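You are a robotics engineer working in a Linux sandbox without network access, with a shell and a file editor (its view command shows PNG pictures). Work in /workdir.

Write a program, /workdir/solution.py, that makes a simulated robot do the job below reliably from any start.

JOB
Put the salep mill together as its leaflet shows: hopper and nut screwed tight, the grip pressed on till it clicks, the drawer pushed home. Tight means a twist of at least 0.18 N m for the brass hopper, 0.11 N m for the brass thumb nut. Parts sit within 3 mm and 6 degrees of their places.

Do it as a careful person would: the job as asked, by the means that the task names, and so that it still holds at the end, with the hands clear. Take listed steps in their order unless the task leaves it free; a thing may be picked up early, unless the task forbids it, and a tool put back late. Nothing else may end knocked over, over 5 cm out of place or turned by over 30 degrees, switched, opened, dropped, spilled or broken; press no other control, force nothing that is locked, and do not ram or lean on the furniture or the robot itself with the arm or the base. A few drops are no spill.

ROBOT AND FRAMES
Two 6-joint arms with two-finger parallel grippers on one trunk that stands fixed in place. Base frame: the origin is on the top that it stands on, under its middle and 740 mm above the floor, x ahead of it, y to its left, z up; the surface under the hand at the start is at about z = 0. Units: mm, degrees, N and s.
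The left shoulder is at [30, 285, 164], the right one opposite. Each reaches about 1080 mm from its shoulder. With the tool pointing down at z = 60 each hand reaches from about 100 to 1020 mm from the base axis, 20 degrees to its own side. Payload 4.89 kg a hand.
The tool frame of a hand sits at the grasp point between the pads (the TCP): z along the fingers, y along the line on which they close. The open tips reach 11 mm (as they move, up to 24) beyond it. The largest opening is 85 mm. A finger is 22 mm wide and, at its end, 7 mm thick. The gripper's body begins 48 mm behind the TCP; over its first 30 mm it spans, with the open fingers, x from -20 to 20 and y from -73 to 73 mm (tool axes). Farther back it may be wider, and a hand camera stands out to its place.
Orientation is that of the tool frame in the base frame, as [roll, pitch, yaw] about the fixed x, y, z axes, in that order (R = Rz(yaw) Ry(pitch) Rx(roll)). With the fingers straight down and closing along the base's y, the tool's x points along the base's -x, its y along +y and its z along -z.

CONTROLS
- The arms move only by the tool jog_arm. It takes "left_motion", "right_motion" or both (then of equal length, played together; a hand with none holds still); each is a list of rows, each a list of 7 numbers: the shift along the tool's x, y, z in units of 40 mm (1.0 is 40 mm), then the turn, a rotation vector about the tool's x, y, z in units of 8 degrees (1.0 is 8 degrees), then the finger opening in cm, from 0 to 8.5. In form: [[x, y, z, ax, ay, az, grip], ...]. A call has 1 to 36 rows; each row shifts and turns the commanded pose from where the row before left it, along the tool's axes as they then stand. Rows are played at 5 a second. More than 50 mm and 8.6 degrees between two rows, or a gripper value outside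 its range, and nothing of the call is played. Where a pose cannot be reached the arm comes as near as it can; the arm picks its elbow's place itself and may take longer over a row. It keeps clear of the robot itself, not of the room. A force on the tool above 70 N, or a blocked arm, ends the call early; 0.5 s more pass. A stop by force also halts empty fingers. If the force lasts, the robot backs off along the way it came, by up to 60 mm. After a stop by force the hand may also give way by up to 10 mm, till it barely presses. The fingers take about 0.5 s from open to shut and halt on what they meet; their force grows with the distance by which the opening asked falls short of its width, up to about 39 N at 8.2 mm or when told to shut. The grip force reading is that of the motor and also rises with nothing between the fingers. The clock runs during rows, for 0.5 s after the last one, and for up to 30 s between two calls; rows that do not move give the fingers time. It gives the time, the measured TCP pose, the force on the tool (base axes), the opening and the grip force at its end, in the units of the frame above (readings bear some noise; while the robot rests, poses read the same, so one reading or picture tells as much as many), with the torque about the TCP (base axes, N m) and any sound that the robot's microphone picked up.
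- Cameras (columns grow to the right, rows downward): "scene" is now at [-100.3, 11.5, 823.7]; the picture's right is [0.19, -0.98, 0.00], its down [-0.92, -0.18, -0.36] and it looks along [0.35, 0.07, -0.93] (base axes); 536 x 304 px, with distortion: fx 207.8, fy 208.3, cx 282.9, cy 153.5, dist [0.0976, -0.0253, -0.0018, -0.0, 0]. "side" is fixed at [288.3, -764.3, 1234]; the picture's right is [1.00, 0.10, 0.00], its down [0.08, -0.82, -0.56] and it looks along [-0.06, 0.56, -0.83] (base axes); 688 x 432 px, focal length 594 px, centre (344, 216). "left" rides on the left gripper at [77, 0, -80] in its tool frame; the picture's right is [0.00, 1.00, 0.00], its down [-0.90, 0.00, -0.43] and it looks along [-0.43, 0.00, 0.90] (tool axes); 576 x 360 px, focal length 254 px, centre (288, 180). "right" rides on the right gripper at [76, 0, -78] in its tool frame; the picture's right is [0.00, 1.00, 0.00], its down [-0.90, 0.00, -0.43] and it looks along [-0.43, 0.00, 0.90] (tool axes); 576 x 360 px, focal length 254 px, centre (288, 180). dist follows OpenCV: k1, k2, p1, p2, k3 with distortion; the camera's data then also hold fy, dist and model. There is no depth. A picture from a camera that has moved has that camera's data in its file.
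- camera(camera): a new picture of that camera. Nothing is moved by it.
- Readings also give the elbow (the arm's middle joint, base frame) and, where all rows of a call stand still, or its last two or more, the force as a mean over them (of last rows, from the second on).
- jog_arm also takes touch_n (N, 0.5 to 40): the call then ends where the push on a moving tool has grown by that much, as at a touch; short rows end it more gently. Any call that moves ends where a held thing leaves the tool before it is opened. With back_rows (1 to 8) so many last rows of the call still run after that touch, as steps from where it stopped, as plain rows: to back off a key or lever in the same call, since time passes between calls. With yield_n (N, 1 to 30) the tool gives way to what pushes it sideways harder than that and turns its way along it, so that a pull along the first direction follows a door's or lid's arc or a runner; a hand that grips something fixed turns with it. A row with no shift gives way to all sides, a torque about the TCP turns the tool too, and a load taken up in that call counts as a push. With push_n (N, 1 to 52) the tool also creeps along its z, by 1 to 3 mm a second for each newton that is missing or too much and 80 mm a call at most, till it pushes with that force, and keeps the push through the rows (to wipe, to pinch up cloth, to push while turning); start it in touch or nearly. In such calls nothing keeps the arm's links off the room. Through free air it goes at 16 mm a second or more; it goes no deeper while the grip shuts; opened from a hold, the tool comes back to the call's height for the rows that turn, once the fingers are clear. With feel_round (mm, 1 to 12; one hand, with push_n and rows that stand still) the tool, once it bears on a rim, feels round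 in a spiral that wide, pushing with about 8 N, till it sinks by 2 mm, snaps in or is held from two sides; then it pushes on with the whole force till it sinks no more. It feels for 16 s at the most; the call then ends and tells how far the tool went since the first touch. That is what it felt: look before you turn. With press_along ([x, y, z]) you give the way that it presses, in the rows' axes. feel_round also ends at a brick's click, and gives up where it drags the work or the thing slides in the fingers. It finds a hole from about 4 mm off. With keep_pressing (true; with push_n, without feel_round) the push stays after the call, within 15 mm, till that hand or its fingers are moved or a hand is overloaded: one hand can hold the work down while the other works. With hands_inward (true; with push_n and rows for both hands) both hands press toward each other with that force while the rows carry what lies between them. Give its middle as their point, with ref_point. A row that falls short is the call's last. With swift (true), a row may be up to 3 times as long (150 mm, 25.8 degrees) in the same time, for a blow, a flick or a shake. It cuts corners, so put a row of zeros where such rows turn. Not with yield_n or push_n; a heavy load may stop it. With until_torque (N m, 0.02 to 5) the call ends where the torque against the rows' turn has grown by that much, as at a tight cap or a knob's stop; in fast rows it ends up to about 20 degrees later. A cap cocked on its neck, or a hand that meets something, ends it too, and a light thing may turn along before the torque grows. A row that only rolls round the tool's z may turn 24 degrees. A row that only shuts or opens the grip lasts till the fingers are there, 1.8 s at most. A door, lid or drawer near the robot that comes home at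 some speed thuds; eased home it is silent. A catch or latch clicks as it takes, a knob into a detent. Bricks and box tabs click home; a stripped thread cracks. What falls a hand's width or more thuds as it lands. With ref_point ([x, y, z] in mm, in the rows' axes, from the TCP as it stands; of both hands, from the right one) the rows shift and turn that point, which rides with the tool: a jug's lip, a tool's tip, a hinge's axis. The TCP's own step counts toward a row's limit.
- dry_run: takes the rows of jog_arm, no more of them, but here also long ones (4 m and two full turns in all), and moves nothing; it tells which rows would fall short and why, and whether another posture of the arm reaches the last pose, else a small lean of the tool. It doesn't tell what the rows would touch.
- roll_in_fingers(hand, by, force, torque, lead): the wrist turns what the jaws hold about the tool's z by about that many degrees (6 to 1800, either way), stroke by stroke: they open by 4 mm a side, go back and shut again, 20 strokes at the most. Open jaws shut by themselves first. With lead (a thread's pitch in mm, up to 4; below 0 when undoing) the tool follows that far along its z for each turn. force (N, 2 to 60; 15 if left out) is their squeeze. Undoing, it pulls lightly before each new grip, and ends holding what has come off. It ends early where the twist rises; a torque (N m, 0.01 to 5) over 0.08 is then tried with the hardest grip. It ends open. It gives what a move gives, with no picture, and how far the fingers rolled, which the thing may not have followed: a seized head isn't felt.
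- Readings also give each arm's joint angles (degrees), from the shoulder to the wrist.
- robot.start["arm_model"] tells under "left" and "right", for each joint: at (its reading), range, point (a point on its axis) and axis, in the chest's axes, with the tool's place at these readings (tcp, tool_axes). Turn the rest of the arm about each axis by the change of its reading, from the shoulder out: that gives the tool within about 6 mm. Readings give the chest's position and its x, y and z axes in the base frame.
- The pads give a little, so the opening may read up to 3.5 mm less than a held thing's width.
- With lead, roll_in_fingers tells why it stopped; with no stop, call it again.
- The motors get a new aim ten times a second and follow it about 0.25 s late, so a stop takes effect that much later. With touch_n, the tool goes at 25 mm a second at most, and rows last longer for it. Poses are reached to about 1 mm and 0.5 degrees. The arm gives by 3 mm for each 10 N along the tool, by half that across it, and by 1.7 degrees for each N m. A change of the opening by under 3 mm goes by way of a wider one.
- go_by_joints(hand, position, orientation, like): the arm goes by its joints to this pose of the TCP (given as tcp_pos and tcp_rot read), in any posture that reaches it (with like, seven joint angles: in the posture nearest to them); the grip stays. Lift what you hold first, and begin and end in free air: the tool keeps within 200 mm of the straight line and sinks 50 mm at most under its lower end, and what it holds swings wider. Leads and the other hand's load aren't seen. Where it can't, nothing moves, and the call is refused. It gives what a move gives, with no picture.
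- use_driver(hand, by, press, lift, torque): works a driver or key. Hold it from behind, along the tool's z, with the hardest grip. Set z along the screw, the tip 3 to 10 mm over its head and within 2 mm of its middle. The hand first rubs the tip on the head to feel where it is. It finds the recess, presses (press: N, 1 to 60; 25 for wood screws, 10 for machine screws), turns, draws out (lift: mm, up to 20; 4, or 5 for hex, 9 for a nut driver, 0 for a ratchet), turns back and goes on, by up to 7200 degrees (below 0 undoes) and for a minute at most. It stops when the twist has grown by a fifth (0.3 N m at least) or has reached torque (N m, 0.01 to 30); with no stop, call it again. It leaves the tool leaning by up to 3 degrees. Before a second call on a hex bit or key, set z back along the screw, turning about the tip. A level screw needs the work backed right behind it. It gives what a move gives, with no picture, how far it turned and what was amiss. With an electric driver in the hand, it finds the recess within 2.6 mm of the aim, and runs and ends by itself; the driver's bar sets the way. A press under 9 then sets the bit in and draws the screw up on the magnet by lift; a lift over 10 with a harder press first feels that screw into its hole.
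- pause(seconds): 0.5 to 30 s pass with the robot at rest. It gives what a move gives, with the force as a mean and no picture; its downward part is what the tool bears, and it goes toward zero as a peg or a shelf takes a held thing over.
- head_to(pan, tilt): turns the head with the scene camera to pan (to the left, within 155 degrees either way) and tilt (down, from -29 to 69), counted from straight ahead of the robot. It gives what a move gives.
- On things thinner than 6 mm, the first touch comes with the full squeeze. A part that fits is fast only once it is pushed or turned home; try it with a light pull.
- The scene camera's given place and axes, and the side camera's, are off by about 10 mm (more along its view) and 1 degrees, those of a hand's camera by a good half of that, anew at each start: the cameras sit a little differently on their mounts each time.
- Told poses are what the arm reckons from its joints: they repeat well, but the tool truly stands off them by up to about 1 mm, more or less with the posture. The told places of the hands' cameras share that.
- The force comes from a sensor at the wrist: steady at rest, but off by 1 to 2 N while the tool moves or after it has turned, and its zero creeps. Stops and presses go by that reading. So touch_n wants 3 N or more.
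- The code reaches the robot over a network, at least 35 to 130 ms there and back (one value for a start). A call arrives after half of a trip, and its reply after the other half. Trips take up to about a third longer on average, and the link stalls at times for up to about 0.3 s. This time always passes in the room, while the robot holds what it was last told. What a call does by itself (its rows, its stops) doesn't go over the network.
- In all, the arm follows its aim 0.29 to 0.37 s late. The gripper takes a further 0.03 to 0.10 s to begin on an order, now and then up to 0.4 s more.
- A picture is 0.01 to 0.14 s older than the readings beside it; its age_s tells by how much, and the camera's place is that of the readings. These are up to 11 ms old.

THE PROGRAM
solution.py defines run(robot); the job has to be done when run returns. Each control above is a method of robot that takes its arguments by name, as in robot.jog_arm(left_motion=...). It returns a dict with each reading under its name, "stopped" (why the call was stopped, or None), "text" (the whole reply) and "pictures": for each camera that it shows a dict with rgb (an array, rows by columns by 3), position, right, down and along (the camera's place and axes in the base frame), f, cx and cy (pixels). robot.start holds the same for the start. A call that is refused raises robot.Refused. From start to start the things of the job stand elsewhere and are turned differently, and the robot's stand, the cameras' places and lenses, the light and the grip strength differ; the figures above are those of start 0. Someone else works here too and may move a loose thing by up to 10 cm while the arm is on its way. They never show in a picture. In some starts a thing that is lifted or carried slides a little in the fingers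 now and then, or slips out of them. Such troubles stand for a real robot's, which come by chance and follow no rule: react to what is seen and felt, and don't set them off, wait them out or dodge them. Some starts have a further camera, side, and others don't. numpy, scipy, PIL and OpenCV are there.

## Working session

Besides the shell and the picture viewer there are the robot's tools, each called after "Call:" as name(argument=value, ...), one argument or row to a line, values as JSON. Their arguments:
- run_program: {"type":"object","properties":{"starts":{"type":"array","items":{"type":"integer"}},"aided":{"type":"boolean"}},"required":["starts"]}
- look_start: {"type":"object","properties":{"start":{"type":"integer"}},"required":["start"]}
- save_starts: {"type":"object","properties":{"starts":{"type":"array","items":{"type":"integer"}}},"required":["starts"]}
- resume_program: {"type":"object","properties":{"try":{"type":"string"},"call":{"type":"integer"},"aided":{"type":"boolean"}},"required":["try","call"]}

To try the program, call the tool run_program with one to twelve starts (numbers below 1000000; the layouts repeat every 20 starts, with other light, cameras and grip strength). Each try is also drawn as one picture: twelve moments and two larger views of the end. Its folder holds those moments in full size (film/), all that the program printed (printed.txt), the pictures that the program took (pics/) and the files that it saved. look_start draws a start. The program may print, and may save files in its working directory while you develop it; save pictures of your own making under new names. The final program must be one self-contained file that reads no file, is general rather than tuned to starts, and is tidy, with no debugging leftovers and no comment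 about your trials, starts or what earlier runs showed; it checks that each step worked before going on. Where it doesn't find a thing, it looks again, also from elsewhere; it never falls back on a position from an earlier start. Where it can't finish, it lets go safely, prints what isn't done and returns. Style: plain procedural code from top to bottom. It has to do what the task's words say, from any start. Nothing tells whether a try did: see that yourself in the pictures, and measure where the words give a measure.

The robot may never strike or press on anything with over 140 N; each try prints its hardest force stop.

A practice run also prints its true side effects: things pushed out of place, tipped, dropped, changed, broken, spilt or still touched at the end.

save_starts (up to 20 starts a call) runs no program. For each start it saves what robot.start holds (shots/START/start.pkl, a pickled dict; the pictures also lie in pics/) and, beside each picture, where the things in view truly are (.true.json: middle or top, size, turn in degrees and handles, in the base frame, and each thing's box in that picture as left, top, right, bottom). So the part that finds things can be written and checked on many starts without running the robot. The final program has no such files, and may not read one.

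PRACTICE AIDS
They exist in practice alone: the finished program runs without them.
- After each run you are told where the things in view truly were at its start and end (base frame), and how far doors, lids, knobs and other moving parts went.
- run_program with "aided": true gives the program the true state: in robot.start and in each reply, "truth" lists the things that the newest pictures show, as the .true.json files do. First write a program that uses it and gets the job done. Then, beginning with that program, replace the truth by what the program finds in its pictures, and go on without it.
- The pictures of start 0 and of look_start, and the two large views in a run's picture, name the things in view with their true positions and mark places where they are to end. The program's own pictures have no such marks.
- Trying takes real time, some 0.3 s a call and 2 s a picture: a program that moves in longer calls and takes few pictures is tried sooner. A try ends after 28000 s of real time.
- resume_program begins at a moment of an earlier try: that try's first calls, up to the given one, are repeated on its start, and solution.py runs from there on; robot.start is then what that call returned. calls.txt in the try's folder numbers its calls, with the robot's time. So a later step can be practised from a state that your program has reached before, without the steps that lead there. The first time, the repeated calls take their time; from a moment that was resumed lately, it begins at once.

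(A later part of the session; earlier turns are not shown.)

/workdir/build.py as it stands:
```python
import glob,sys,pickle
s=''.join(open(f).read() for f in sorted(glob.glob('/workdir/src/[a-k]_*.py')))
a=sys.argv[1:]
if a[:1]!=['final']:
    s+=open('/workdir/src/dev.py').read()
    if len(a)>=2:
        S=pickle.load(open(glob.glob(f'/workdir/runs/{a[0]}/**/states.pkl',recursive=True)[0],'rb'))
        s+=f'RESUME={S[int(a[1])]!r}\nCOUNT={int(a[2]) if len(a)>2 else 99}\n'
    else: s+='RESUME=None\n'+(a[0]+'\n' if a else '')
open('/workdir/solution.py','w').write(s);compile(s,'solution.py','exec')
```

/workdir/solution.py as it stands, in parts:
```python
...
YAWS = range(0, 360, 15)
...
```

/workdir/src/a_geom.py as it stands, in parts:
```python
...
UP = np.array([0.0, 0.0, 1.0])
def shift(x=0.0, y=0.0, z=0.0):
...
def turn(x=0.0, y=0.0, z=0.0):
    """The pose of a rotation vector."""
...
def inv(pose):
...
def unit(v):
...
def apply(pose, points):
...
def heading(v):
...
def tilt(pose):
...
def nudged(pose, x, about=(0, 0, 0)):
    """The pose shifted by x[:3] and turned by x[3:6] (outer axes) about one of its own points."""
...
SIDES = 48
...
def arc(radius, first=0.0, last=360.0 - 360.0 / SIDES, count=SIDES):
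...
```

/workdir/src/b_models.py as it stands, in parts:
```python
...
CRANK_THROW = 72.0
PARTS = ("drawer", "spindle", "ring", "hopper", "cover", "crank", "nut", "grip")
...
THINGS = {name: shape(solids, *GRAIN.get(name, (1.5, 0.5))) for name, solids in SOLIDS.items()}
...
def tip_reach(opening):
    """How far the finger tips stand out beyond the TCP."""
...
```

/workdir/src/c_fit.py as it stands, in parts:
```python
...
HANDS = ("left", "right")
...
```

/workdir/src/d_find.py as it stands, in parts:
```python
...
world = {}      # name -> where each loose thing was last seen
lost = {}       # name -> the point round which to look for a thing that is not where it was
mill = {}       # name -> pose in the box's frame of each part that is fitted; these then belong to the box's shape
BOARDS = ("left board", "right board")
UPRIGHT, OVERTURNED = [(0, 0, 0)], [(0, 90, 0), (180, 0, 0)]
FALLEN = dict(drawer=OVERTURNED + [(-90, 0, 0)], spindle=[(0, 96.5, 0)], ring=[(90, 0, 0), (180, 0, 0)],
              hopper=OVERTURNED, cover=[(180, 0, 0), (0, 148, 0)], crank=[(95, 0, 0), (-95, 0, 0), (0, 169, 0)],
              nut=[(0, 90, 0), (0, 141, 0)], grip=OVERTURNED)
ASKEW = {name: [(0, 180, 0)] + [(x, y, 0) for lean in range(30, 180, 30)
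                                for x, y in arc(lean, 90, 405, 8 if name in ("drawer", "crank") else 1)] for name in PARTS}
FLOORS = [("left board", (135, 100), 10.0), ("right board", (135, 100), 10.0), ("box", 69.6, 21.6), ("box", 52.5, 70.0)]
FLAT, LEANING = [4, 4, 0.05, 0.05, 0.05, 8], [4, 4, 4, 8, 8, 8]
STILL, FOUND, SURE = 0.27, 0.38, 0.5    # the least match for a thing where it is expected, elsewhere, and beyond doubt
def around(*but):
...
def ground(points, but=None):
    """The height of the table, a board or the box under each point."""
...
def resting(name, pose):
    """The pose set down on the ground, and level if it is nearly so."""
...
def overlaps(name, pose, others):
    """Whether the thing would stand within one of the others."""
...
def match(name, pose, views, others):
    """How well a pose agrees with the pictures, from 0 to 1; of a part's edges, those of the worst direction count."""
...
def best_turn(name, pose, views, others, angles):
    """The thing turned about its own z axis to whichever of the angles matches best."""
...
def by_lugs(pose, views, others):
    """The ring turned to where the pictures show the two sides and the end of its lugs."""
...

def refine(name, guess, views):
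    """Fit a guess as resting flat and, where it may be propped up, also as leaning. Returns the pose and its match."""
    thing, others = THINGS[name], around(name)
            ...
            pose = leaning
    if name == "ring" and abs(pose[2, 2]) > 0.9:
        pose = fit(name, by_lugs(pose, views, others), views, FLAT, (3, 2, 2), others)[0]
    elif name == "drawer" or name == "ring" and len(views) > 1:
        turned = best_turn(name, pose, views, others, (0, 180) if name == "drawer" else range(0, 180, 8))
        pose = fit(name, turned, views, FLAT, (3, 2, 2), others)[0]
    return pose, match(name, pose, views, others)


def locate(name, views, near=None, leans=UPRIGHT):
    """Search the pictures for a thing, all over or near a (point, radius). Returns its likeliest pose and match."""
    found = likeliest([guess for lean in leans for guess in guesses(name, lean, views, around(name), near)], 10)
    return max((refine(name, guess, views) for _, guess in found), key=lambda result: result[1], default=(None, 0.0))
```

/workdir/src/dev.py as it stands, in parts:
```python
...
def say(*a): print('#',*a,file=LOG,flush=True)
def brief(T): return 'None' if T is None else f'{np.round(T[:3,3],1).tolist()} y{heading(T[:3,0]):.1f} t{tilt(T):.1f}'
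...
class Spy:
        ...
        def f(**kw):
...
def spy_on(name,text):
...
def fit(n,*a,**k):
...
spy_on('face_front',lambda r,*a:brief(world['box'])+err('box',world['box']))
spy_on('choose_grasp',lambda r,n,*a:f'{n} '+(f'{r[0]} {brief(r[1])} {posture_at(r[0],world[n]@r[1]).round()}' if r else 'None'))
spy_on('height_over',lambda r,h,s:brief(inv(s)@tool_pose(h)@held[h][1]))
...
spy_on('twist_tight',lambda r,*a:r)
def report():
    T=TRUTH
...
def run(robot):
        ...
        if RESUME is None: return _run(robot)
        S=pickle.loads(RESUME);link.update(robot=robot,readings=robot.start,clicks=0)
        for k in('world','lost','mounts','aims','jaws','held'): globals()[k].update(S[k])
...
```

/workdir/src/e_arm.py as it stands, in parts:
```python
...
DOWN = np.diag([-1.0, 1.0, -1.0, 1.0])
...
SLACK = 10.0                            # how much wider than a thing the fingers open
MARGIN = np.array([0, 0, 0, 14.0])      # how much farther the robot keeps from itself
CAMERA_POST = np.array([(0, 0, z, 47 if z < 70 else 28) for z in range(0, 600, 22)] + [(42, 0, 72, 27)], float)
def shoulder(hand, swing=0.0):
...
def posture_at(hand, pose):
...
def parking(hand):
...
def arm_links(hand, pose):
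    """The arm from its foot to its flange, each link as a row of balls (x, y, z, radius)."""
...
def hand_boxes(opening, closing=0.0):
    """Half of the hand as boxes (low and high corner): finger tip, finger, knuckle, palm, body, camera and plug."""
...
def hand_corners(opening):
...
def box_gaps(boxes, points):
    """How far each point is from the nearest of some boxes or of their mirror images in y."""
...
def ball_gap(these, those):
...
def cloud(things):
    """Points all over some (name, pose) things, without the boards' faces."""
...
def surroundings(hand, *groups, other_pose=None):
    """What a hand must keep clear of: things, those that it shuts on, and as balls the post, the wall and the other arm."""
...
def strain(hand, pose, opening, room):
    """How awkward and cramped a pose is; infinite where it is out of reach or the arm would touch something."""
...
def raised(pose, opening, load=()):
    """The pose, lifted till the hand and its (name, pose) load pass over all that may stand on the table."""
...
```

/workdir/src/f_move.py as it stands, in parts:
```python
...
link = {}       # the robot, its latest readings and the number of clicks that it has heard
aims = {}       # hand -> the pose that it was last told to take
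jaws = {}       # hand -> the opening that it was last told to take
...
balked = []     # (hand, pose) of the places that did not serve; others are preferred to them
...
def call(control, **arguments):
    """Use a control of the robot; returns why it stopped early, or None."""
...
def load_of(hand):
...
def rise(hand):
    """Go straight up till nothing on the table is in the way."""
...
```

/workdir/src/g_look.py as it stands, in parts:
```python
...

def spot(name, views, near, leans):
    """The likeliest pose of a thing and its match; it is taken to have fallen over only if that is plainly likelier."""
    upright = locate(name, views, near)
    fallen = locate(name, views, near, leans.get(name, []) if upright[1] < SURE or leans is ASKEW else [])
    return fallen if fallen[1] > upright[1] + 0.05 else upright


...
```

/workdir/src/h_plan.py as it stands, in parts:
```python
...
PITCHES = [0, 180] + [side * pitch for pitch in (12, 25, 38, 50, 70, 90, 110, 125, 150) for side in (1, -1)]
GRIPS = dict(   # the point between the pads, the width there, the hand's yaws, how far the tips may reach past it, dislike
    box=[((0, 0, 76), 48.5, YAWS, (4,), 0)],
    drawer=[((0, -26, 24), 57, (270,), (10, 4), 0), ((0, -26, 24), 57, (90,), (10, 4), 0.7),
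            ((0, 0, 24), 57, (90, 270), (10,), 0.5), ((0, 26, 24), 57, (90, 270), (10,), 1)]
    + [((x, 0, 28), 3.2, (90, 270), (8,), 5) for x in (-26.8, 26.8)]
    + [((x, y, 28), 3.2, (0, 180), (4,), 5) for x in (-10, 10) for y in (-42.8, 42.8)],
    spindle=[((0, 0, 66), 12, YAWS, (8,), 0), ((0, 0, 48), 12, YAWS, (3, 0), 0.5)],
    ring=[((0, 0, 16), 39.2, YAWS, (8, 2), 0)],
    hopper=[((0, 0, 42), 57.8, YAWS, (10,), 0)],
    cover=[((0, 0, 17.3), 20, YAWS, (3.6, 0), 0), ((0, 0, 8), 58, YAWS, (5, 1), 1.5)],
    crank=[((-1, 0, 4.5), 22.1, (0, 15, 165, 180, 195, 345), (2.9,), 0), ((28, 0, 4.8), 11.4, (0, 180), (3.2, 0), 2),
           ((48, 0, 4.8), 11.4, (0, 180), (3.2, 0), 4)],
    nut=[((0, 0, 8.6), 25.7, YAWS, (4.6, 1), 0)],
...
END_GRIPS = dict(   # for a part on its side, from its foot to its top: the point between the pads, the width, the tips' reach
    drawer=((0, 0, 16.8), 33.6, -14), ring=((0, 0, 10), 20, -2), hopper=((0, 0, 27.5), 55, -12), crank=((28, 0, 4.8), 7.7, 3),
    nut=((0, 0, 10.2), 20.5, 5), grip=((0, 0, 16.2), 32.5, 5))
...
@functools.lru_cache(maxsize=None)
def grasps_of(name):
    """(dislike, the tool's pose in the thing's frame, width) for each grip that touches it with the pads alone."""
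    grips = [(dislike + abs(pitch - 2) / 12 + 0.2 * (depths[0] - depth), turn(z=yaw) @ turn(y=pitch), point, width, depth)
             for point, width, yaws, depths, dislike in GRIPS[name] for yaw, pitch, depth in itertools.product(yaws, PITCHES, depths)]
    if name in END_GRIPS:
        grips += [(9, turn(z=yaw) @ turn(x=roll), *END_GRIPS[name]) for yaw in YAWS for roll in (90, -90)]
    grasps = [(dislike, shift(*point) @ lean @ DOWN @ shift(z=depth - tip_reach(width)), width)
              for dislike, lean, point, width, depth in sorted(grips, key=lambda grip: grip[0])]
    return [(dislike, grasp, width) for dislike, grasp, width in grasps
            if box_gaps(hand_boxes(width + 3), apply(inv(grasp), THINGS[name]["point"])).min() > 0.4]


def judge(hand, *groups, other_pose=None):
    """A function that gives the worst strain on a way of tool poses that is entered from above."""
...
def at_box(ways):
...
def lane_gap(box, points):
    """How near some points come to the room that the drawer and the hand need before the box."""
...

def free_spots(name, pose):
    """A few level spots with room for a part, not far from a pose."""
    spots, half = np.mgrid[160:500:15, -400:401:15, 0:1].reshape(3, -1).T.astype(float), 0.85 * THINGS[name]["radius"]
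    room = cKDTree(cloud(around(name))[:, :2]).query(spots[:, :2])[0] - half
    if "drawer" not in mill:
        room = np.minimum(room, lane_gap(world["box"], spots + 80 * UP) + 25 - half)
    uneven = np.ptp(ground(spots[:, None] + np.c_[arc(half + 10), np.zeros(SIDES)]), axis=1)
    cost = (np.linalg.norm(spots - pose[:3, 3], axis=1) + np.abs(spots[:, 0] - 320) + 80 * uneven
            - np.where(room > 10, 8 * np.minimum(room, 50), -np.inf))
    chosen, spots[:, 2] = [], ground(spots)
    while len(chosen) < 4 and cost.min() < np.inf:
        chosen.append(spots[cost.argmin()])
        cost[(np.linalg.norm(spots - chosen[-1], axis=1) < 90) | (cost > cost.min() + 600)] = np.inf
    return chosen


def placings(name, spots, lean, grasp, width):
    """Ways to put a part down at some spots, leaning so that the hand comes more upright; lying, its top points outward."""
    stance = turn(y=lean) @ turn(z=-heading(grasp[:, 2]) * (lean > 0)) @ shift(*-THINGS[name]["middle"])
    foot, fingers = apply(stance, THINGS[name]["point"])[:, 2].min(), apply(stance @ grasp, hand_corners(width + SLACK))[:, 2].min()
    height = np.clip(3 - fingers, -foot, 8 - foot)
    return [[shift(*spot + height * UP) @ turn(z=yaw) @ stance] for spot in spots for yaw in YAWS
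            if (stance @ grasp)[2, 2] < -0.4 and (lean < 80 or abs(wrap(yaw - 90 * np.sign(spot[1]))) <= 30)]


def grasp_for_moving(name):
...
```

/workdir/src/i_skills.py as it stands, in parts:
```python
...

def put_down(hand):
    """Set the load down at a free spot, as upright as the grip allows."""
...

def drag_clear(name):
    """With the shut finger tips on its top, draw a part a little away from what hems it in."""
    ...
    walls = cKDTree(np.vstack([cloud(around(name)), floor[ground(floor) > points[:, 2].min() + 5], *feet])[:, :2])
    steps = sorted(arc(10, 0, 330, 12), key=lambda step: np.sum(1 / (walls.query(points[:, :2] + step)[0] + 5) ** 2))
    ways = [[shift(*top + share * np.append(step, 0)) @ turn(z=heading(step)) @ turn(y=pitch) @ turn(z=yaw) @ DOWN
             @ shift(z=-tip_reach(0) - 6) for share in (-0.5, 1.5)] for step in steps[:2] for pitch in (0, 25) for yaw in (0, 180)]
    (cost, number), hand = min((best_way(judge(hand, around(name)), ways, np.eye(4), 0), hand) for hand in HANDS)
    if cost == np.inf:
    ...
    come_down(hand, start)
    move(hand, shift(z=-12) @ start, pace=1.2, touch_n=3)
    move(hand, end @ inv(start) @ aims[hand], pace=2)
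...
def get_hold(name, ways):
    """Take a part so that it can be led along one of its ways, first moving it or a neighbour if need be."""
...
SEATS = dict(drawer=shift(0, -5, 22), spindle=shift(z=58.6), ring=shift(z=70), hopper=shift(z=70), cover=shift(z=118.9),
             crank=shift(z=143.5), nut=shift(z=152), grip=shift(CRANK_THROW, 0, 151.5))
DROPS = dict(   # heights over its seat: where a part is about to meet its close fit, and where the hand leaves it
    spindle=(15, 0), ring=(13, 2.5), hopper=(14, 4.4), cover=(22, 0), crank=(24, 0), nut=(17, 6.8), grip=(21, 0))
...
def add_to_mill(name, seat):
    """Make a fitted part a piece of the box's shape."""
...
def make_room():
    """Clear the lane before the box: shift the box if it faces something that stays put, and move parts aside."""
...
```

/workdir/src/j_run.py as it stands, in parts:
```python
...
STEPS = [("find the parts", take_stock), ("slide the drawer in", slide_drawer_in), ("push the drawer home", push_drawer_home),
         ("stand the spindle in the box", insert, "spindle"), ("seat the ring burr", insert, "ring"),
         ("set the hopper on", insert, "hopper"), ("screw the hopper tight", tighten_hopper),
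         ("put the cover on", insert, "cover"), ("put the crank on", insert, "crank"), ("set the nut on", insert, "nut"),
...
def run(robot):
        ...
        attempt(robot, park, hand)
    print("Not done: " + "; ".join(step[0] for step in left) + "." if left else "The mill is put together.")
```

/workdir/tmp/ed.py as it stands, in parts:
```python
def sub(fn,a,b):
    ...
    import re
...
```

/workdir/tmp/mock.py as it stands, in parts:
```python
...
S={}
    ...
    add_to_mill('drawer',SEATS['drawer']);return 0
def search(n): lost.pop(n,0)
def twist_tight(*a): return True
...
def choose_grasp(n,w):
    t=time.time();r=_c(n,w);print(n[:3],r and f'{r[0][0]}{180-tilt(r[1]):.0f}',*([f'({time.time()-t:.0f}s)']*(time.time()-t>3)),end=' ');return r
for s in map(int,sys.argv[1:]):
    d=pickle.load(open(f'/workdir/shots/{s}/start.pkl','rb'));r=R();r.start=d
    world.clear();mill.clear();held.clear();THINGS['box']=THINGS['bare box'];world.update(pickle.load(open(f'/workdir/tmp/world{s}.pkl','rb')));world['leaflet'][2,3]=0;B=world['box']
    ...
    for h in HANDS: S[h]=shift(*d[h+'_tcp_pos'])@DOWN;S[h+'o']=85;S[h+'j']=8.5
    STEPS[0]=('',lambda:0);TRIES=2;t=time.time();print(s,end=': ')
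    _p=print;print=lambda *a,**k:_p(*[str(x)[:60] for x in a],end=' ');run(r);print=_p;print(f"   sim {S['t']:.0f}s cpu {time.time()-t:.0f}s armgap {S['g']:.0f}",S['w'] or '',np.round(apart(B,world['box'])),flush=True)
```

```bash
cd /workdir && export OMP_NUM_THREADS=1 OPENBLAS_NUM_THREADS=1 && cat > /tmp/e4.py <<'E'
exec(open('/workdir/tmp/ed.py').read())
sub('d_find.py','''    if name == "ring" and abs(pose[2, 2]) > 0.9:
        pose = fit(name, by_lugs(pose, views, others), views, FLAT, (3, 2, 2), others)[0]
    elif name == "drawer" or name == "ring" and len(views) > 1:
        turned = best_turn(name, pose, views, others, (0, 180) if name == "drawer" else range(0, 180, 8))
        pose = fit(name, turned, views, FLAT, (3, 2, 2), others)[0]
    return pose, match(name, pose, views, others)
''','''    twins, halfway = [], shift(z=thing["middle"][2])
    for flip in FLIPS[:4 if name == "drawer" else 2 if tilt(pose) > 30 else 1]:
        twin = pose @ halfway @ turn(*flip) @ inv(halfway)
        if name == "ring":
            twin = by_lugs(twin, views, others) if abs(twin[2, 2]) > 0.9 else best_turn(name, twin, views, others, range(0, 180, 10))
        twin = fit(name, twin, views, FLAT, (3, 2, 2), others)[0]
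        twins.append((twin, match(name, twin, views, others)))
    return best_of(twins)
''')
sub('d_find.py','''def refine(''','''def best_of(found):
    """The best of some (pose, match); a thing is taken to have fallen over only if that is plainly likelier."""
    return max(found, key=lambda one: one[1] - 0.06 * (tilt(one[0]) > 30), default=(np.eye(4), 0.0))


def refine(''')
sub('d_find.py','''"""Fit a guess as resting flat and, where it may be propped up, also as leaning. Returns the pose and its match."""''','''"""Fit a guess as resting flat, as leaning where it may be propped up, and end for end. Returns pose and match."""''')
sub('d_find.py','''    return max((refine(name, guess, views) for _, guess in found), key=lambda result: result[1], default=(None, 0.0))''','''    return best_of([refine(name, guess, views) for _, guess in found])''')
sub('d_find.py','FLOORS = [','FLIPS = [(0, 0, 0), (180, 0, 0), (0, 180, 0), (0, 0, 180)]\nFLOORS = [')
put('g_look.py','spot','''
def spot(name, views, near, leans):
    """The likeliest pose of a thing, upright or else in one of its leans, and its match."""
    upright = locate(name, views, near)
    return best_of([upright, locate(name, views, near, leans.get(name, []) if upright[1] < SURE or leans is ASKEW else [])])
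''')
sub('/workdir/tmp/mock.py','''def search(n): lost.pop(n,0)''','''BAS=dict(drawer=[(66,0),(125,90),(181,180)],spindle=[(5,0),(181,96.5)],ring=[(58,0),(118,90),(181,180)],hopper=[(46,0),(134,90),(181,180)],cover=[(72,0),(160,148),(181,180)],crank=[(72,0),(120,90),(181,169)],nut=[(37,0),(115,90),(181,141)],grip=[(27,0),(160,90),(181,180)])
def search(n):
    if lost.pop(n,None) is None or n=='box': return
    P=world[n];t=tilt(P);g=[b for a,b in BAS[n] if t<a][0]
    world[n]=resting(n,nudged(P,np.r_[0,0,0,unit(np.cross(UP,P[:3,2]))*(g-t)],THINGS[n]['middle']))''')
sub('/workdir/tmp/mock.py','for s in map(int,sys.argv[1:]):\n','def init(s):\n')
sub('/workdir/tmp/mock.py',"    STEPS[0]=","    return r,B\nfor s in map(int,sys.argv[1:]) if 'mock' in sys.argv[0] else ():\n    r,B=init(s)\n    STEPS[0]=")
E
python /tmp/e4.py; cat > tmp/mc.py <<'E'
exec(open('/workdir/tmp/mock.py').read())
choose_grasp=_c
EV=[]
def wrapf(n,f):
    g=globals()[n]
    def h(*a): r=g(*a);EV.append(f(*a));return r
    globals()[n]=h
wrapf('pick',lambda n,c:f'{n[:2]*(n!=N)}{c[0][0]}{180-tilt(c[1]):.0f}');wrapf('put_down',lambda h:f'>{tilt(world[N]):.0f}');wrapf('drag_clear',lambda n:'DRAG')
def case(N,k):
    rng=np.random.default_rng(k);r,B=init(k%20);lost.clear();balked.clear();link.update(robot=r,readings=r.start,clicks=0)
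    for h in HANDS: S[h]=aims[h]=parking(h);jaws[h]=85
    link['readings']=r.rd()
    for p in PARTS[:PARTS.index(N)]: world.pop(p);mill[p]=SEATS[p]
    if mill: add_to_mill(p,SEATS[p])
    else: make_room()
    L=(FALLEN[N]+UPRIGHT*(N!='spindle'));L=L[k%len(L)];c=world[N][:3,3]
    while 1:
        P=resting(N,shift(*(c+rng.normal(0,60,3)))@turn(z=rng.uniform(0,360))@turn(*L));q=apply(P,THINGS[N]['skin'])
        feet=np.vstack([arm_links(h,aims[h])[0] for h in HANDS]+[CAMERA_POST])
        if np.ptp(ground(q))==0 and cKDTree(cloud(around(N))).query(q)[0].min()>2 and not overlaps(N,P,around(N)) and ball_gap(np.c_[q,0*q[:,0]],feet)>0 and q[:,0].min()>0: break
    world[N]=P;EV.clear();rest=DROPS.get(N,(0,0))[1]
    ways=[[shift(0,o,2)@SEATS[N] for o in(-98,-46)]] if N=='drawer' else [[shift(z=rest)@SEATS[N]@turn(z=y+e) for e in((0,70) if N=='crank' else(0,))] for y in((0,180) if N=='ring' else YAWS)]
    return L,P,ways
if sys.argv[0].endswith('mc.py'):
  for N in sys.argv[2:]:
    print(N,end=': ')
    for k in eval(sys.argv[1]):
        L,P,ways=case(N,k);t=time.time()
        try: get_hold(N,ways)
        except Setback as e: EV.append(f'FAIL {str(e)[:12]} {P[:3,3].round().astype(int)}')
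        print(f"{k} t{tilt(P):.0f}{'xy'[L[0]==0]}",*EV,*[f'{time.time()-t:.0f}s']*(time.time()-t>8),end=' | ',flush=True)
    print()
E
(python tmp/mc.py 'range(16)' spindle grip crank nut > tmp/o1 2>&1 & python tmp/mc.py 'range(12)' ring cover hopper drawer > tmp/o2 2>&1; wait); cat tmp/o1 tmp/o2
```

```text
spindle: 0 t96y r70 | 1 t96y l50 | 2 t96y l70 | 3 t96y l110 >96 l90 >96 l90 >96 l90 >96 FAIL no grip on t [145 566  15] | 4 t96y l90 >96 l50 | 5 t96y l110 >96 l90 >96 l90 >96 l90 >96 FAIL no grip on t [154 178  15] | 6 t96y l90 >96 l70 | 7 t96y r70 | 8 t96y l50 | 9 t96y r50 | 10 t96y l50 | 11 t96y l90 >96 l50 | 12 t96y l50 | 13 t96y l110 >97 l50 | 14 t96y l70 | 15 t96y l50 | 
grip: 0 t90y r25 | 1 t180x r125 >75 r38 | 2 t0y l0 | 3 t90y DRAG DRAG DRAG DRAG FAIL no grip on t [ 535 -162   12] | 4 t180x r125 >75 r50 | 5 t0y r0 | 6 t90y r70 | 7 t180x r125 >75 r50 | 8 t0y r0 | 9 t90y r70 | 10 t180x r125 >75 r50 | 11 t0y r0 | 12 t90y l70 | 13 t180x r125 >75 r38 | 14 t0y r0 | 15 t90y l50 | 
crank: 0 t95x l90 >35 l0 | 1 t95x r90 >35 r0 | 2 t169y l110 >55 l0 | 3 t0y l0 | 4 t95x DRAG DRAG DRAG DRAG FAIL no grip on t [ 181 -111   12] | 5 t95x r90 >35 r0 | 6 t169y r150 >150 r150 >150 r150 >150 r180 >180 FAIL no grip on t [353  16  39] 10s | 7 t0y r0 | 8 t95x DRAG r90 >35 r0 | 9 t95x r90 >35 FAIL the crank li [ 196 -266   12] | 10 t169y l110 >55 l0 | 11 t0y DRAG DRAG DRAG DRAG FAIL no grip on t [ 230 -109    0] | 12 t95x r90 >35 FAIL the crank li [ 295 -306   22] | 13 t95x r90 >35 r0 | 14 t169y r110 >55 l0 | 15 t0y r12 | 
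nut: 0 t90y r90 >70 l38 | 1 t141y r90 >70 r38 | 2 t0y r0 | 3 t90y r70 | 4 t141y r90 >70 r50 | 5 t0y r0 | 6 t90y l50 | 7 t141y r90 >70 l38 | 8 t0y r0 | 9 t90y r38 | 10 t141y r90 >70 r38 | 11 t0y r12 | 12 t90y r110 >70 r50 | 13 t141y r110 >70 r70 | 14 t0y r0 | 15 t90y r38 | 
ring: 0 t90x l90 >40 l25 | 1 t180x l180 >180 l180 >180 l180 >180 l180 >180 FAIL no grip on t [529 376  20] | 2 t0y l25 | 3 t90x l90 >40 l25 | 4 t180x l180 >180 l180 >180 l180 >180 l180 >180 FAIL no grip on t [131 191  30] | 5 t0y l25 | 6 t90x l38 | 7 t180x l180 >180 l180 >180 l180 >180 l180 >180 FAIL no grip on t [406 368  30] | 8 t0y l25 | 9 t90x l90 >40 l25 | 10 t180x l180 >180 r180 >180 r180 >180 r180 >180 FAIL no grip on t [451  87  20] | 11 t0y l25 | 
cover: 0 t180x r125 >66 r12 | 1 t148y r125 >66 l0 | 2 t0y r0 | 3 t180x r125 >66 r0 | 4 t148y r110 >50 r0 | 5 t0y r0 | 6 t180x r125 >66 r0 | 7 t148y r125 >66 l0 | 8 t0y r0 | 9 t180x r125 >66 r0 10s | 10 t148y r90 >50 r0 | 11 t0y l0 | 
hopper: 0 t90y l38 | 1 t180x l180 >180 l180 >180 l180 >180 r180 >180 FAIL no grip on t [291 355  65] 12s | 2 t0y l0 | 3 t90y l38 | 4 t180x l180 >180 l180 >180 l180 >180 l180 >180 FAIL no grip on t [323  10  55] 10s | 5 t0y l0 | 6 t90y r38 | 7 t180x l180 >180 l180 >180 l180 >180 l180 >180 FAIL no grip on t [285 261  65] 10s | 8 t0y l0 | 9 t90y r38 | 10 t180x l180 >180 l180 >180 l180 >180 l180 >180 FAIL no grip on t [295 255  65] 10s | 11 t0y l38 | 
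drawer: 0 t90y l90 >30 l0 | 1 t180x l150 >90 l38 >0 r0 | 2 t90x l25 >0 l0 | 3 t0y l25 | 4 t90y FAIL the drawer l [212 366  28] | 5 t180x l150 >90 l25 >0 l0 | 6 t90x l38 >0 l0 | 7 t0y l25 | 8 t90y r38 >0 r0 | 9 t180x l150 >90 l90 >30 l12 | 10 t90x l90 >30 r0 | 11 t0y l25 | 
```

```bash
cd /workdir && export OMP_NUM_THREADS=1 OPENBLAS_NUM_THREADS=1 && cat > tmp/why.py <<'E'
exec(open('/workdir/tmp/mc.py').read())
import collections
def why(hand,pose,opening,room):
    _, out, up, pitch, roll, spin = posture_at(hand, pose);corners = apply(pose, hand_corners(opening))
    for k,b in dict(out=out<20,span=not 140<np.hypot(out,up)<790,pitch=abs(pitch)>64,roll=abs(roll)>64,spin=abs(spin)>168,floor=(corners[:,2]-ground(corners)).min()<1.4).items():
        if b: return k
    (trees, balls), links, boxes, back = room, arm_links(hand, pose), hand_boxes(opening), inv(pose)
    arm, body = np.vstack(links[1:]), np.vstack([balls, np.vstack(links[:5]) + MARGIN])
    gaps = [ball_gap(arm, balls) / 3 - 3, ball_gap(np.vstack(links[5:]), np.vstack(links[:3])) / 3 - 3,(box_gaps(boxes, apply(back, body[:, :3])) - body[:, 3]).min() / 3 - 2]
    for tree, fingers in zip(trees, (hand_boxes(opening, SLACK), boxes)):
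        gaps+=[box_gaps(fingers,apply(back, tree.data)).min(),(tree.query(arm[:, :3])[0] - arm[:, 3]).min()-2]
    return 'ok' if min(gaps)>=.6 else 'arm-ball self hand-body hand-thing arm-thing hand-own arm-own'.split()[np.argmin(gaps)]
def explain(N,ways):
    for h in HANDS:
        T,Ld=surroundings(h,around(N),[(N,world[N])]),surroundings(h,around(N));C=collections.defaultdict(collections.Counter)
        for d,g,w in grasps_of(N):
            t=world[N]@g
            if abs(t[2,1])<.35 and t[2,2]<-.4:
                a=why(h,t,w+SLACK,T)
                if a=='ok': a=why(h,shift(z=110)@t,w+SLACK,T).replace('ok','') and 'above' or 'ok/'+','.join(sorted({next((x for x in [why(h,p@g,w+SLACK,Ld) for p in way+[shift(z=110)@way[0]]] if x!='ok'),'OK') for way in at_box(ways)}))
                C[round(180-tilt(g))][a]+=1
        print(' ',h,{k:dict(v) for k,v in C.items()})
def plan(N):
    im=np.full((330,560,3),255,np.uint8)
    for n,p in world.items():
        q=apply(p,THINGS[n]['point'] if n in BOARDS else THINGS[n]['skin']);u=((620-q[:,1])/2.2).astype(int).clip(0,559);v=((680-q[:,0])/2.2).astype(int).clip(0,329);im[v,u]=(255,0,0) if n==N else (0,0,0)
    return im
ims=[]
for a in sys.argv[1:]:
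    N,k=a.split(':');L,P,ways=case(N,int(k))
    try: get_hold(N,ways)
    except Setback as e: print(a,EV,e,brief(world[N]),'zaxis',heading(world[N][:,2]));explain(N,ways);ims.append(plan(N))
if ims: montage(ims,2)
E
python tmp/why.py spindle:3 spindle:5 crank:9 crank:11 crank:4 grip:3
```

```text
spindle:3 ['l110', '>96', 'l90', '>96', 'l90', '>96', 'l90', '>96'] no grip on the spindle lets it be fitted [160.0, 102.8, 13.9] yaw 90.0 tilt 96.5 zaxis 90.00000000000001
  left {38: {'out': 18}, 50: {'out': 14, 'span': 4}, 70: {'out': 8, 'span': 10}, 90: {'span': 8, 'floor': 4, 'ok/pitch': 6}, 110: {'floor': 10, 'ok/pitch': 8}, 125: {'floor': 16, 'ok/pitch': 2}}
  right {38: {'spin': 6, 'floor': 12}, 50: {'floor': 15, 'spin': 3}, 70: {'floor': 13, 'spin': 3, 'arm-ball': 2}, 90: {'floor': 10, 'hand-body': 5, 'ok/pitch': 2, 'arm-ball': 1}, 110: {'floor': 10, 'hand-body': 3, 'ok/pitch': 4, 'arm-ball': 1}, 125: {'floor': 16, 'ok/pitch': 2}}
spindle:5 ['l110', '>96', 'l90', '>96', 'l90', '>96', 'l90', '>96'] no grip on the spindle lets it be fitted [186.1, 19.8, 13.9] yaw 120.0 tilt 96.5 zaxis 120.00000000000001
  left {38: {'out': 8, 'span': 10}, 50: {'span': 16, 'out': 2}, 70: {'span': 12, 'floor': 3, 'spin': 3}, 90: {'floor': 7, 'spin': 6, 'ok/pitch': 5}, 110: {'floor': 7, 'spin': 6, 'ok/pitch': 5}, 125: {'floor': 11, 'spin': 6, 'ok/pitch': 1}}
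  right {38: {'floor': 16, 'spin': 2}, 50: {'floor': 18}, 70: {'floor': 16, 'arm-ball': 2}, 90: {'floor': 10, 'ok/pitch,span': 6, 'arm-ball': 2}, 110: {'floor': 10, 'ok/pitch,span': 8}, 125: {'floor': 16, 'ok/pitch,span': 2}}
crank:9 ['r90', '>35'] the crank lies out of reach [237.5, -385.3, 0.0] yaw 120.0 tilt 0.0 zaxis 0.0
  left {0: {'spin': 6, 'arm-ball': 8}, 12: {'spin': 12, 'floor': 12, 'arm-ball': 3, 'hand-body': 1}, 25: {'spin': 6, 'floor': 8, 'span': 14}, 38: {'spin': 6, 'floor': 8, 'span': 14}, 50: {'spin': 4, 'floor': 6, 'span': 10}}
  right {0: {'span': 6, 'out': 8}, 12: {'out': 12, 'span': 16}, 25: {'span': 14, 'out': 2, 'floor': 9, 'spin': 3}, 38: {'span': 12, 'out': 2, 'floor': 7, 'spin': 7}, 50: {'span': 10, 'floor': 5, 'spin': 5}}
crank:11 ['DRAG', 'DRAG', 'DRAG', 'DRAG'] no grip on the crank lets it be fitted [230.4, -109.3, 0.0] yaw -175.9 tilt 0.0 zaxis 0.0
  left {0: {'floor': 14}, 12: {'floor': 28}, 25: {'floor': 28}, 38: {'floor': 28}, 50: {'floor': 20}}
  right {0: {'floor': 14}, 12: {'floor': 28}, 25: {'floor': 28}, 38: {'floor': 25, 'span': 2, 'spin': 1}, 50: {'floor': 19, 'spin': 1}}
crank:4 ['DRAG', 'DRAG', 'DRAG', 'DRAG'] no grip on the crank lets it be fitted [180.8, -110.9, 11.0] yaw 171.8 tilt 90.0 zaxis 81.77526858211425
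  left {90: {'floor': 16}}
  right {90: {'floor': 16}}
grip:3 ['DRAG', 'DRAG', 'DRAG', 'DRAG'] no grip on the grip lets it be fitted [535.0, -161.5, 11.9] yaw -33.9 tilt 90.0 zaxis -150.4216670168276
  left {25: {'roll': 12}, 38: {'floor': 11, 'hand-thing': 1}, 50: {'floor': 10, 'hand-thing': 2}, 70: {'floor': 10, 'hand-thing': 2}, 90: {'hand-thing': 18, 'floor': 6, 'span': 4, 'arm-thing': 2}, 110: {'floor': 10, 'arm-thing': 2}, 125: {'floor': 10, 'arm-thing': 2}, 150: {'floor': 11, 'arm-thing': 1}}
  right {25: {'floor': 6, 'pitch': 4, 'spin': 2}, 38: {'floor': 11, 'hand-thing': 1}, 50: {'floor': 10, 'hand-thing': 2}, 70: {'floor': 10, 'hand-thing': 2}, 90: {'hand-thing': 17, 'floor': 7, 'spin': 2, 'arm-ball': 2, 'above': 2}, 110: {'floor': 8, 'spin': 2, 'arm-thing': 2}, 125: {'floor': 7, 'spin': 4, 'arm-thing': 1}, 150: {'floor': 7, 'spin': 4, 'arm-ball': 1}}
```

View /workdir/tmp/m.png

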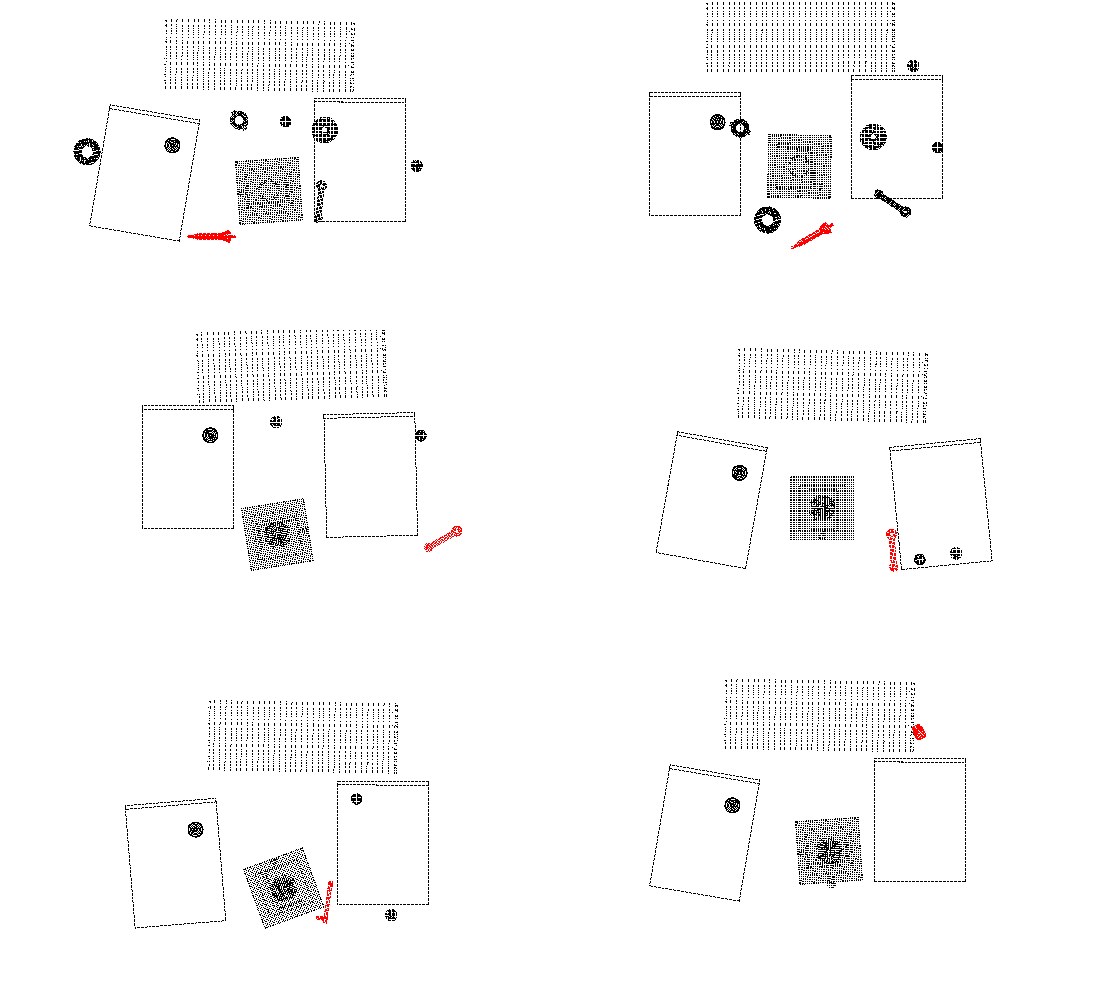

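```bash
cd /workdir && export OMP_NUM_THREADS=1 OPENBLAS_NUM_THREADS=1 && cat > /tmp/e5.py <<'E'
exec(open('/workdir/tmp/ed.py').read())
sub('h_plan.py','''    ring=[((0, 0, 16), 39.2, YAWS, (8, 2), 0)],
    hopper=[((0, 0, 42), 57.8, YAWS, (10,), 0)],''','''    ring=[((0, 0, 16), 39.2, YAWS, (8, 2), 0), ((0, 0, 5), 39.2, YAWS, (4,), 2)],
    hopper=[((0, 0, 42), 57.8, YAWS, (10,), 0), ((0, 0, 15), 57.8, YAWS, (8,), 2)],''')
sub('h_plan.py','''((28, 0, 4.8), 11.4, (0, 180), (3.2, 0), 2),
           ((48, 0, 4.8), 11.4, (0, 180), (3.2, 0), 4)],''','''((28, 0, 6.5), 11.4, (0, 180), (4.7, 2), 2),
           ((48, 0, 6.5), 11.4, (0, 180), (4.7, 2), 4), ((CRANK_THROW, 0, 19), 7.9, YAWS, (7,), 7)],''')
sub('h_plan.py','((0, 0, 48), 12, YAWS, (3, 0), 0.5)','((0, 0, 48), 12, YAWS, (3, 0), 0.5)')
put('h_plan.py','grasps_of','''
def grasps_of(name):
    """(dislike, the tool's pose in the thing's frame, width) for each grip that touches it with the pads alone."""
    grips = [(dislike + abs(pitch - 2) / 12 + 0.2 * (depths[0] - depth), turn(z=yaw) @ turn(y=pitch), point, width, depth)
             for point, width, yaws, depths, dislike in GRIPS[name] for yaw, pitch, depth in itertools.product(yaws, PITCHES, depths)]
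    if name in END_GRIPS:
        grips += [(9, turn(z=yaw) @ turn(x=roll), *END_GRIPS[name]) for yaw in YAWS for roll in (90, -90)]
    grasps = [(dislike + abs(aside) / 3, shift(*point) @ lean @ DOWN @ shift(aside, 0, depth - tip_reach(width)), width)
              for dislike, lean, point, width, depth in grips for aside in (0, 7, -7) if depth or not aside]
    return [(dislike, grasp, width) for dislike, grasp, width in sorted(grasps, key=lambda grasp: grasp[0])
            if box_gaps(hand_boxes(width + 3), apply(inv(grasp), THINGS[name]["point"])).min() > 0.4]
''')
put('h_plan.py','free_spots','''
def free_spots(name, pose):
    """A few level spots near a pose with room for a part, each with the headings from which a leaning hand gets there."""
    spots, half = np.mgrid[160:500:15, -400:401:15, 0:1].reshape(3, -1).T.astype(float), 0.85 * THINGS[name]["radius"]
    room = cKDTree(cloud(around(name))[:, :2]).query(spots[:, :2])[0] - half
    if "drawer" not in mill:
        room = np.minimum(room, lane_gap(world["box"], spots + 80 * UP) + 25 - half)
    uneven = np.ptp(ground(spots[:, None] + np.c_[arc(half + 12), np.zeros(SIDES)]), axis=1)
    cramped = np.maximum(290 - cdist(spots[:, :2], [shoulder(hand)[:2, 3] for hand in HANDS]).min(axis=1), 0)
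    cost = (np.linalg.norm(spots - pose[:3, 3], axis=1) + np.abs(spots[:, 0] - 320) + 80 * uneven + 20 * cramped
            - np.where(room > 10, 8 * np.minimum(room, 50), -np.inf))
    chosen, spots[:, 2], judges = [], ground(spots), [judge(hand, around(name)) for hand in HANDS]
    while len(chosen) < 4 and cost.min() < np.inf:
        spot = spots[cost.argmin()]
        yaws = [yaw for yaw in YAWS for way in [[shift(*spot + 35 * UP) @ turn(z=yaw) @ turn(y=pitch) @ DOWN for pitch in (25, 50)]]
                if min(one([tool @ turn(z=spin) for tool in way], 40) for one in judges for spin in (0, 180)) < 4.5]
        chosen += [(spot, yaws)] * (len(yaws) > 2)
        cost[(np.linalg.norm(spots - spot, axis=1) < 70) | (cost > cost.min() + 600) & bool(chosen)] = np.inf
    return chosen
''')
put('h_plan.py','placings','''
def placings(name, spots, lean, grasp, width):
    """Ways to put a part down at some free spots, leaning so that the hand comes more upright."""
    stance = turn(y=lean) @ turn(z=-heading(grasp[:, 2]) * (lean > 0)) @ shift(*-THINGS[name]["middle"])
    foot, fingers = apply(stance, THINGS[name]["point"])[:, 2].min(), apply(stance @ grasp, hand_corners(width + SLACK))[:, 2].min()
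    height = np.clip(3 - fingers, -foot, 8 - foot)
    return [[shift(*spot + height * UP) @ turn(z=yaw) @ stance] for spot, yaws in spots for yaw in (yaws if lean >= 60 else YAWS)
            if (stance @ grasp)[2, 2] < -0.4]
''')
sub('/workdir/tmp/mc.py',"wrapf('pick'",'''_dc=drag_clear
def drag_clear(n):
    global move
    m=move;G=[]
    def move(h,*g,**k):
        if k.get('pace')==2: G.append(g[0][:3,3]-aims[h][:3,3])
        return m(h,*g,**k)
    try: _dc(n)
    finally: move=m
    world[n]=shift(*G[0]*.7)@world[n]
wrapf('pick\'''')
sub('/workdir/tmp/mc.py','normal(0,60,3)','normal(0,75,3)')
sub('/workdir/tmp/mc.py',"        print(f\"{k} t","        C[len([e for e in EV if e[0]!='>'])]+=1\n        if len(EV)>3 or 'FAIL' in EV[-1]: print(f\"{k} t")
sub('/workdir/tmp/mc.py',"    print(N,end=': ')","    print(N,end=': ');import collections;C=collections.Counter()")
sub('/workdir/tmp/mc.py',"    print()","    print(dict(C))")
E
python /tmp/e5.py; (timeout 560 python tmp/mc.py 'range(40)' spindle grip crank > tmp/o1 2>&1 & timeout 560 python tmp/mc.py 'range(20)' ring  hopper drawer nut cover > tmp/o2 2>&1; wait); cat tmp/o1 tmp/o2
```

```text
spindle: 12 t96y FAIL the spindle  [159 274  15] | 13 t96y DRAG l90 >96 l50 9s | ring: {1: 12, 2: 8}
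hopper: {1: 13, 2: 7}
drawer: 1 t180x l125 >68 r38 >0 l0 17s | 9 t180x l150 >90 l38 >0 l0 14s | 13 t180x l125 >68 l38 >0 l0 11s | 16 t90y FAIL the drawer l [161 336  28] | 17 t180x l125 >68 l38 >0 l0 17s | 
```

```bash
cd /workdir && export OMP_NUM_THREADS=1 OPENBLAS_NUM_THREADS=1 && uptime; ps aux --sort=-%cpu | head -4 | cut -c1-150; timeout 300 python -m cProfile -s tottime tmp/mc.py 'range(13,17)' spindle 2>&1 | head -24 | cut -c1-140
```

```text
 04:42:36 up  4:28,  0 users,  load average: 1.90, 1.92, 1.61
USER       PID %CPU %MEM    VSZ   RSS TTY      STAT START   TIME COMMAND
root      1713  0.3  0.0      0     0 ?        I    01:31   0:44 [kdamond.0]
root         1  0.3  0.3  65712 13576 ?        S<Ll 00:13   0:50 /process_api --firecracker-init --addr 0.0.0.0:2024 --max-ws-buffer-size 32768 --bloc
spindle: 13 t96y DRAG l90 >96 l50 19s | {3: 1, 2: 1, 1: 2}
         9396947 function calls (9357216 primitive calls) in 28.701 seconds

   Ordered by: internal time

   ncalls  tottime  percall  cumtime  percall filename:lineno(function)
   176767    4.438    0.000    4.438    0.000 {method 'reduce' of 'numpy.ufunc' objects}
    13739    3.978    0.000    7.531    0.001 e_arm.py:67(box_gaps)
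   179010    2.363    0.000    2.454    0.000 a_geom.py:40(apply)
    11719    1.763    0.000   15.315    0.001 e_arm.py:93(strain)
   151678    1.183    0.000    1.183    0.000 {Rodrigues}
    60761    1.055    0.000    1.453    0.000 _index_tricks_impl.py:344(__getitem__)
    22135    0.751    0.000    3.602    0.000 e_arm.py:25(posture_at)
    46052    0.702    0.000    1.241    0.000 function_base.py:26(linspace)
    68415    0.671    0.000    1.408    0.000 _linalg.py:557(inv)
       84    0.655    0.008    0.664    0.008 a_geom.py:76(in_polygon)
   151678    0.583    0.000    2.292    0.000 a_geom.py:24(turn)
     5720    0.561    0.000    5.592    0.001 e_arm.py:38(arm_links)
   500456    0.520    0.000    0.520    0.000 {built-in method numpy.array}
       17    0.520    0.031    0.520    0.031 {method 'argsort' of 'numpy.ndarray' objects}
   245367    0.512    0.000    0.713    0.000 _twodim_base_impl.py:176(eye)
     7932    0.319    0.000    1.254    0.000 d_find.py:186(ground)
       17    0.296    0.017    2.740    0.161 a_geom.py:136(shape)
    73922    0.280    0.000    1.702    0.000 e_arm.py:14(shoulder)
```

```bash
cd /workdir && export OMP_NUM_THREADS=1 OPENBLAS_NUM_THREADS=1 && cat > /tmp/e6.py <<'E'
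exec(open('/workdir/tmp/ed.py').read())
sub('i_skills.py','''    steps = sorted(arc(10, 0, 330, 12), key=lambda step: np.sum(1 / (walls.query(points[:, :2] + step)[0] + 5) ** 2))
    ways = [[shift(*top + share * np.append(step, 0)) @ turn(z=heading(step)) @ turn(y=pitch) @ turn(z=yaw) @ DOWN
             @ shift(z=-tip_reach(0) - 6) for share in (-0.5, 1.5)] for step in steps[:2] for pitch in (0, 25) for yaw in (0, 180)]
''','''    step = min(arc(10, 0, 330, 12), key=lambda step: np.sum(1 / (walls.query(points[:, :2] + step)[0] + 5) ** 2))
    ways = [[shift(*share * step, 6 + pitch / 6) @ shift(*top) @ turn(z=heading(step) + yaw) @ turn(y=pitch) @ turn(z=spin) @ DOWN
             @ shift(z=-tip_reach(0)) for share in (-0.7, 1.8)] for yaw in YAWS[::3] for pitch in (0, 25, 45) for spin in (0, 180)]
''')
sub('i_skills.py','shift(z=-12) @ start, pace=1.2','shift(z=-18) @ start, pace=1.2')
sub('dev.py','def report():','''DROP=0;TODROP={}
_pick=pick
def pick(n,c):
    h=_pick(n,c);rng=TODROP.setdefault('rng',np.random.default_rng(int(abs(link['robot'].start['left_tcp_pos'][0])*10)+DROP))
    L=TODROP.setdefault('L',list(rng.choice(['drawer','ring','hopper','cover','crank','nut','grip'],DROP,replace=False)))
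    if n in L:
        L.remove(n);rise(h);room=surroundings(h,around())
        for _ in range(50):
            a=rng.uniform(0,360);P=raised(nudged(aims[h],np.r_[0,0,0,arc(rng.uniform(45,60),a,a,1)[0],0]),85,load_of(h))
            if strain(h,P,85,room)<np.inf: move(h,P,pace=30);break
        say('INJECT',n);call('jog_arm',**{h+'_motion':[[0]*6+[8.5]]*4+[[0]*7]*4});move(h)
    return h
spy_on('drag_clear',lambda r,n:n)
spy_on('put_down',lambda r,h:' '.join(f'{n} {brief(world[n])}' for n in lost if n in world))
def report():''')
sub('dev.py',"spy_on('choose_grasp',lambda r,n,*a:f'{n} '+(f'{r[0]} {brief(r[1])} {posture_at(r[0],world[n]@r[1]).round()}' if r else 'None'))","spy_on('choose_grasp',lambda r,n,*a:f'{n} {r[0]} {brief(r[1])} {posture_at(r[0],world[n]@r[1]).round()}' if r else None)")
E
python /tmp/e6.py; (timeout 560 python tmp/mock.py 0 1 2 3 4 5 6 7 8 9 > tmp/o1 2>&1 & timeout 560 python tmp/mock.py 10 11 12 13 14 15 16 17 18 19 > tmp/o2 2>&1; wait); cat tmp/o1 tmp/o2 | sed 's/The mill is put together./OK/; s/\(... None \)\1*/\1/g' | cut -c1-260
```

```text
0: dra l12 (4s) spi l0 (6s) rin l25 (13s) hop l0 (7s) cov r12 (9s) cra r0 nut r0 gri r0 (4s) OK    sim 332s cpu 57s armgap 39  [0. 0.]
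1: box l0 dra l0 spi l0 rin l25 (4s) hop l0 cov l0 cra r0 nut r0 gri r0 OK    sim 335s cpu 24s armgap 30  [49. 24.]
2: dra l0 spi l0 rin l25 (4s) hop l0 cov r0 cra r0 nut r0 gri l0 OK    sim 342s cpu 20s armgap 38  [0. 0.]
3: dra l12 spi l25 rin l25 (9s) hop l0 cov r0 cra r0 nut r0 gri r0 OK    sim 318s cpu 24s armgap 30  [0. 0.]
4: hop l0 dra l38 spi l0 rin l25 (5s) hop l0 cov r0 (4s) cra r0 nut r25 gri r0 OK    sim 351s cpu 28s armgap 40  [0. 0.]
5: hop l0 dra l0 spi l0 rin l25 (8s) hop l0 cov l0 cra r0 nut r0 gri r0 OK    sim 341s cpu 25s armgap 37  [0. 0.]
6: dra l0 spi l0 rin r70 hop l0 cov r0 cra r0 nut r0 gri r0 OK    sim 338s cpu 16s armgap -10  [0. 0.]
7: cov l0 dra l0 spi l0 rin l25 (5s) hop l0 cov l0 cra r0 nut l0 gri r0 OK    sim 348s cpu 20s armgap 29  [0. 0.]
8: dra l12 spi l0 rin l25 (6s) hop l0 cov r0 cra r0 nut l0 gri r0 OK    sim 323s cpu 18s armgap 37  [0. 0.]
9: dra l0 spi l0 rin l25 hop l0 cov r0 cra r0 nut l0 gri r0 OK    sim 333s cpu 14s armgap 37  [0. 0.]
10: cra r0 (3s) dra l25 (3s) spi l0 (6s) rin l25 (13s) hop l0 (8s) cov r0 (8s) cra r0 nut r0 (3s) gri r0 (4s) OK    sim 343s cpu 64s armgap 38  [0. 0.]
11: dra l25 spi l0 rin l25 (9s) hop l12 cov r0 cra r0 nut r12 gri r0 OK    sim 326s cpu 27s armgap 38  [0. 0.]
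12: dra l0 spi None spi l90 spi l70 rin l25 (9s) hop l0 cov r0 cra r12 nut r0 gri r0 OK    sim 353s cpu 32s armgap 37  [0. 0.]
13: dra l0 spi l0 rin l25 (5s) hop l0 cov r0 cra r0 nut r12 gri r50 OK    sim 339s cpu 23s armgap 37  [0. 0.]
14: dra l12 spi l0 rin l25 (4s) hop l0 cov r0 cra l0 nut r0 gri r0 OK    sim 334s cpu 18s armgap 40  [0. 0.]
15: box l0 dra l0 spi l0 rin l25 (8s) hop l0 cov r0 cra r0 nut r0 gri l0 OK    sim 363s cpu 23s armgap 37  [16.  0.]
16: dra l12 spi l0 rin l25 (4s) hop l0 cov r0 cra l0 nut r0 gri r38 OK    sim 339s cpu 16s armgap 37  [0. 0.]
17: hop l0 dra l0 spi l0 rin l25 hop l0 cov r0 cra r0 nut r0 gri r0 OK    sim 355s cpu 20s armgap 42  [0. 0.]
18: box l0 dra l12 spi l0 rin l25 (7s) hop l0 cov l0 cra l0 nut r0 gri r0 OK    sim 327s cpu 19s armgap 28  [18. 16.]
19: dra l0 spi l0 rin l25 (4s) hop l0 cov r0 cra r0 nut r0 gri r0 OK    sim 327s cpu 15s armgap 42  [0. 0.]
```

```bash
cd /workdir && python build.py "DROP=2"
```

```text
(no output)
```

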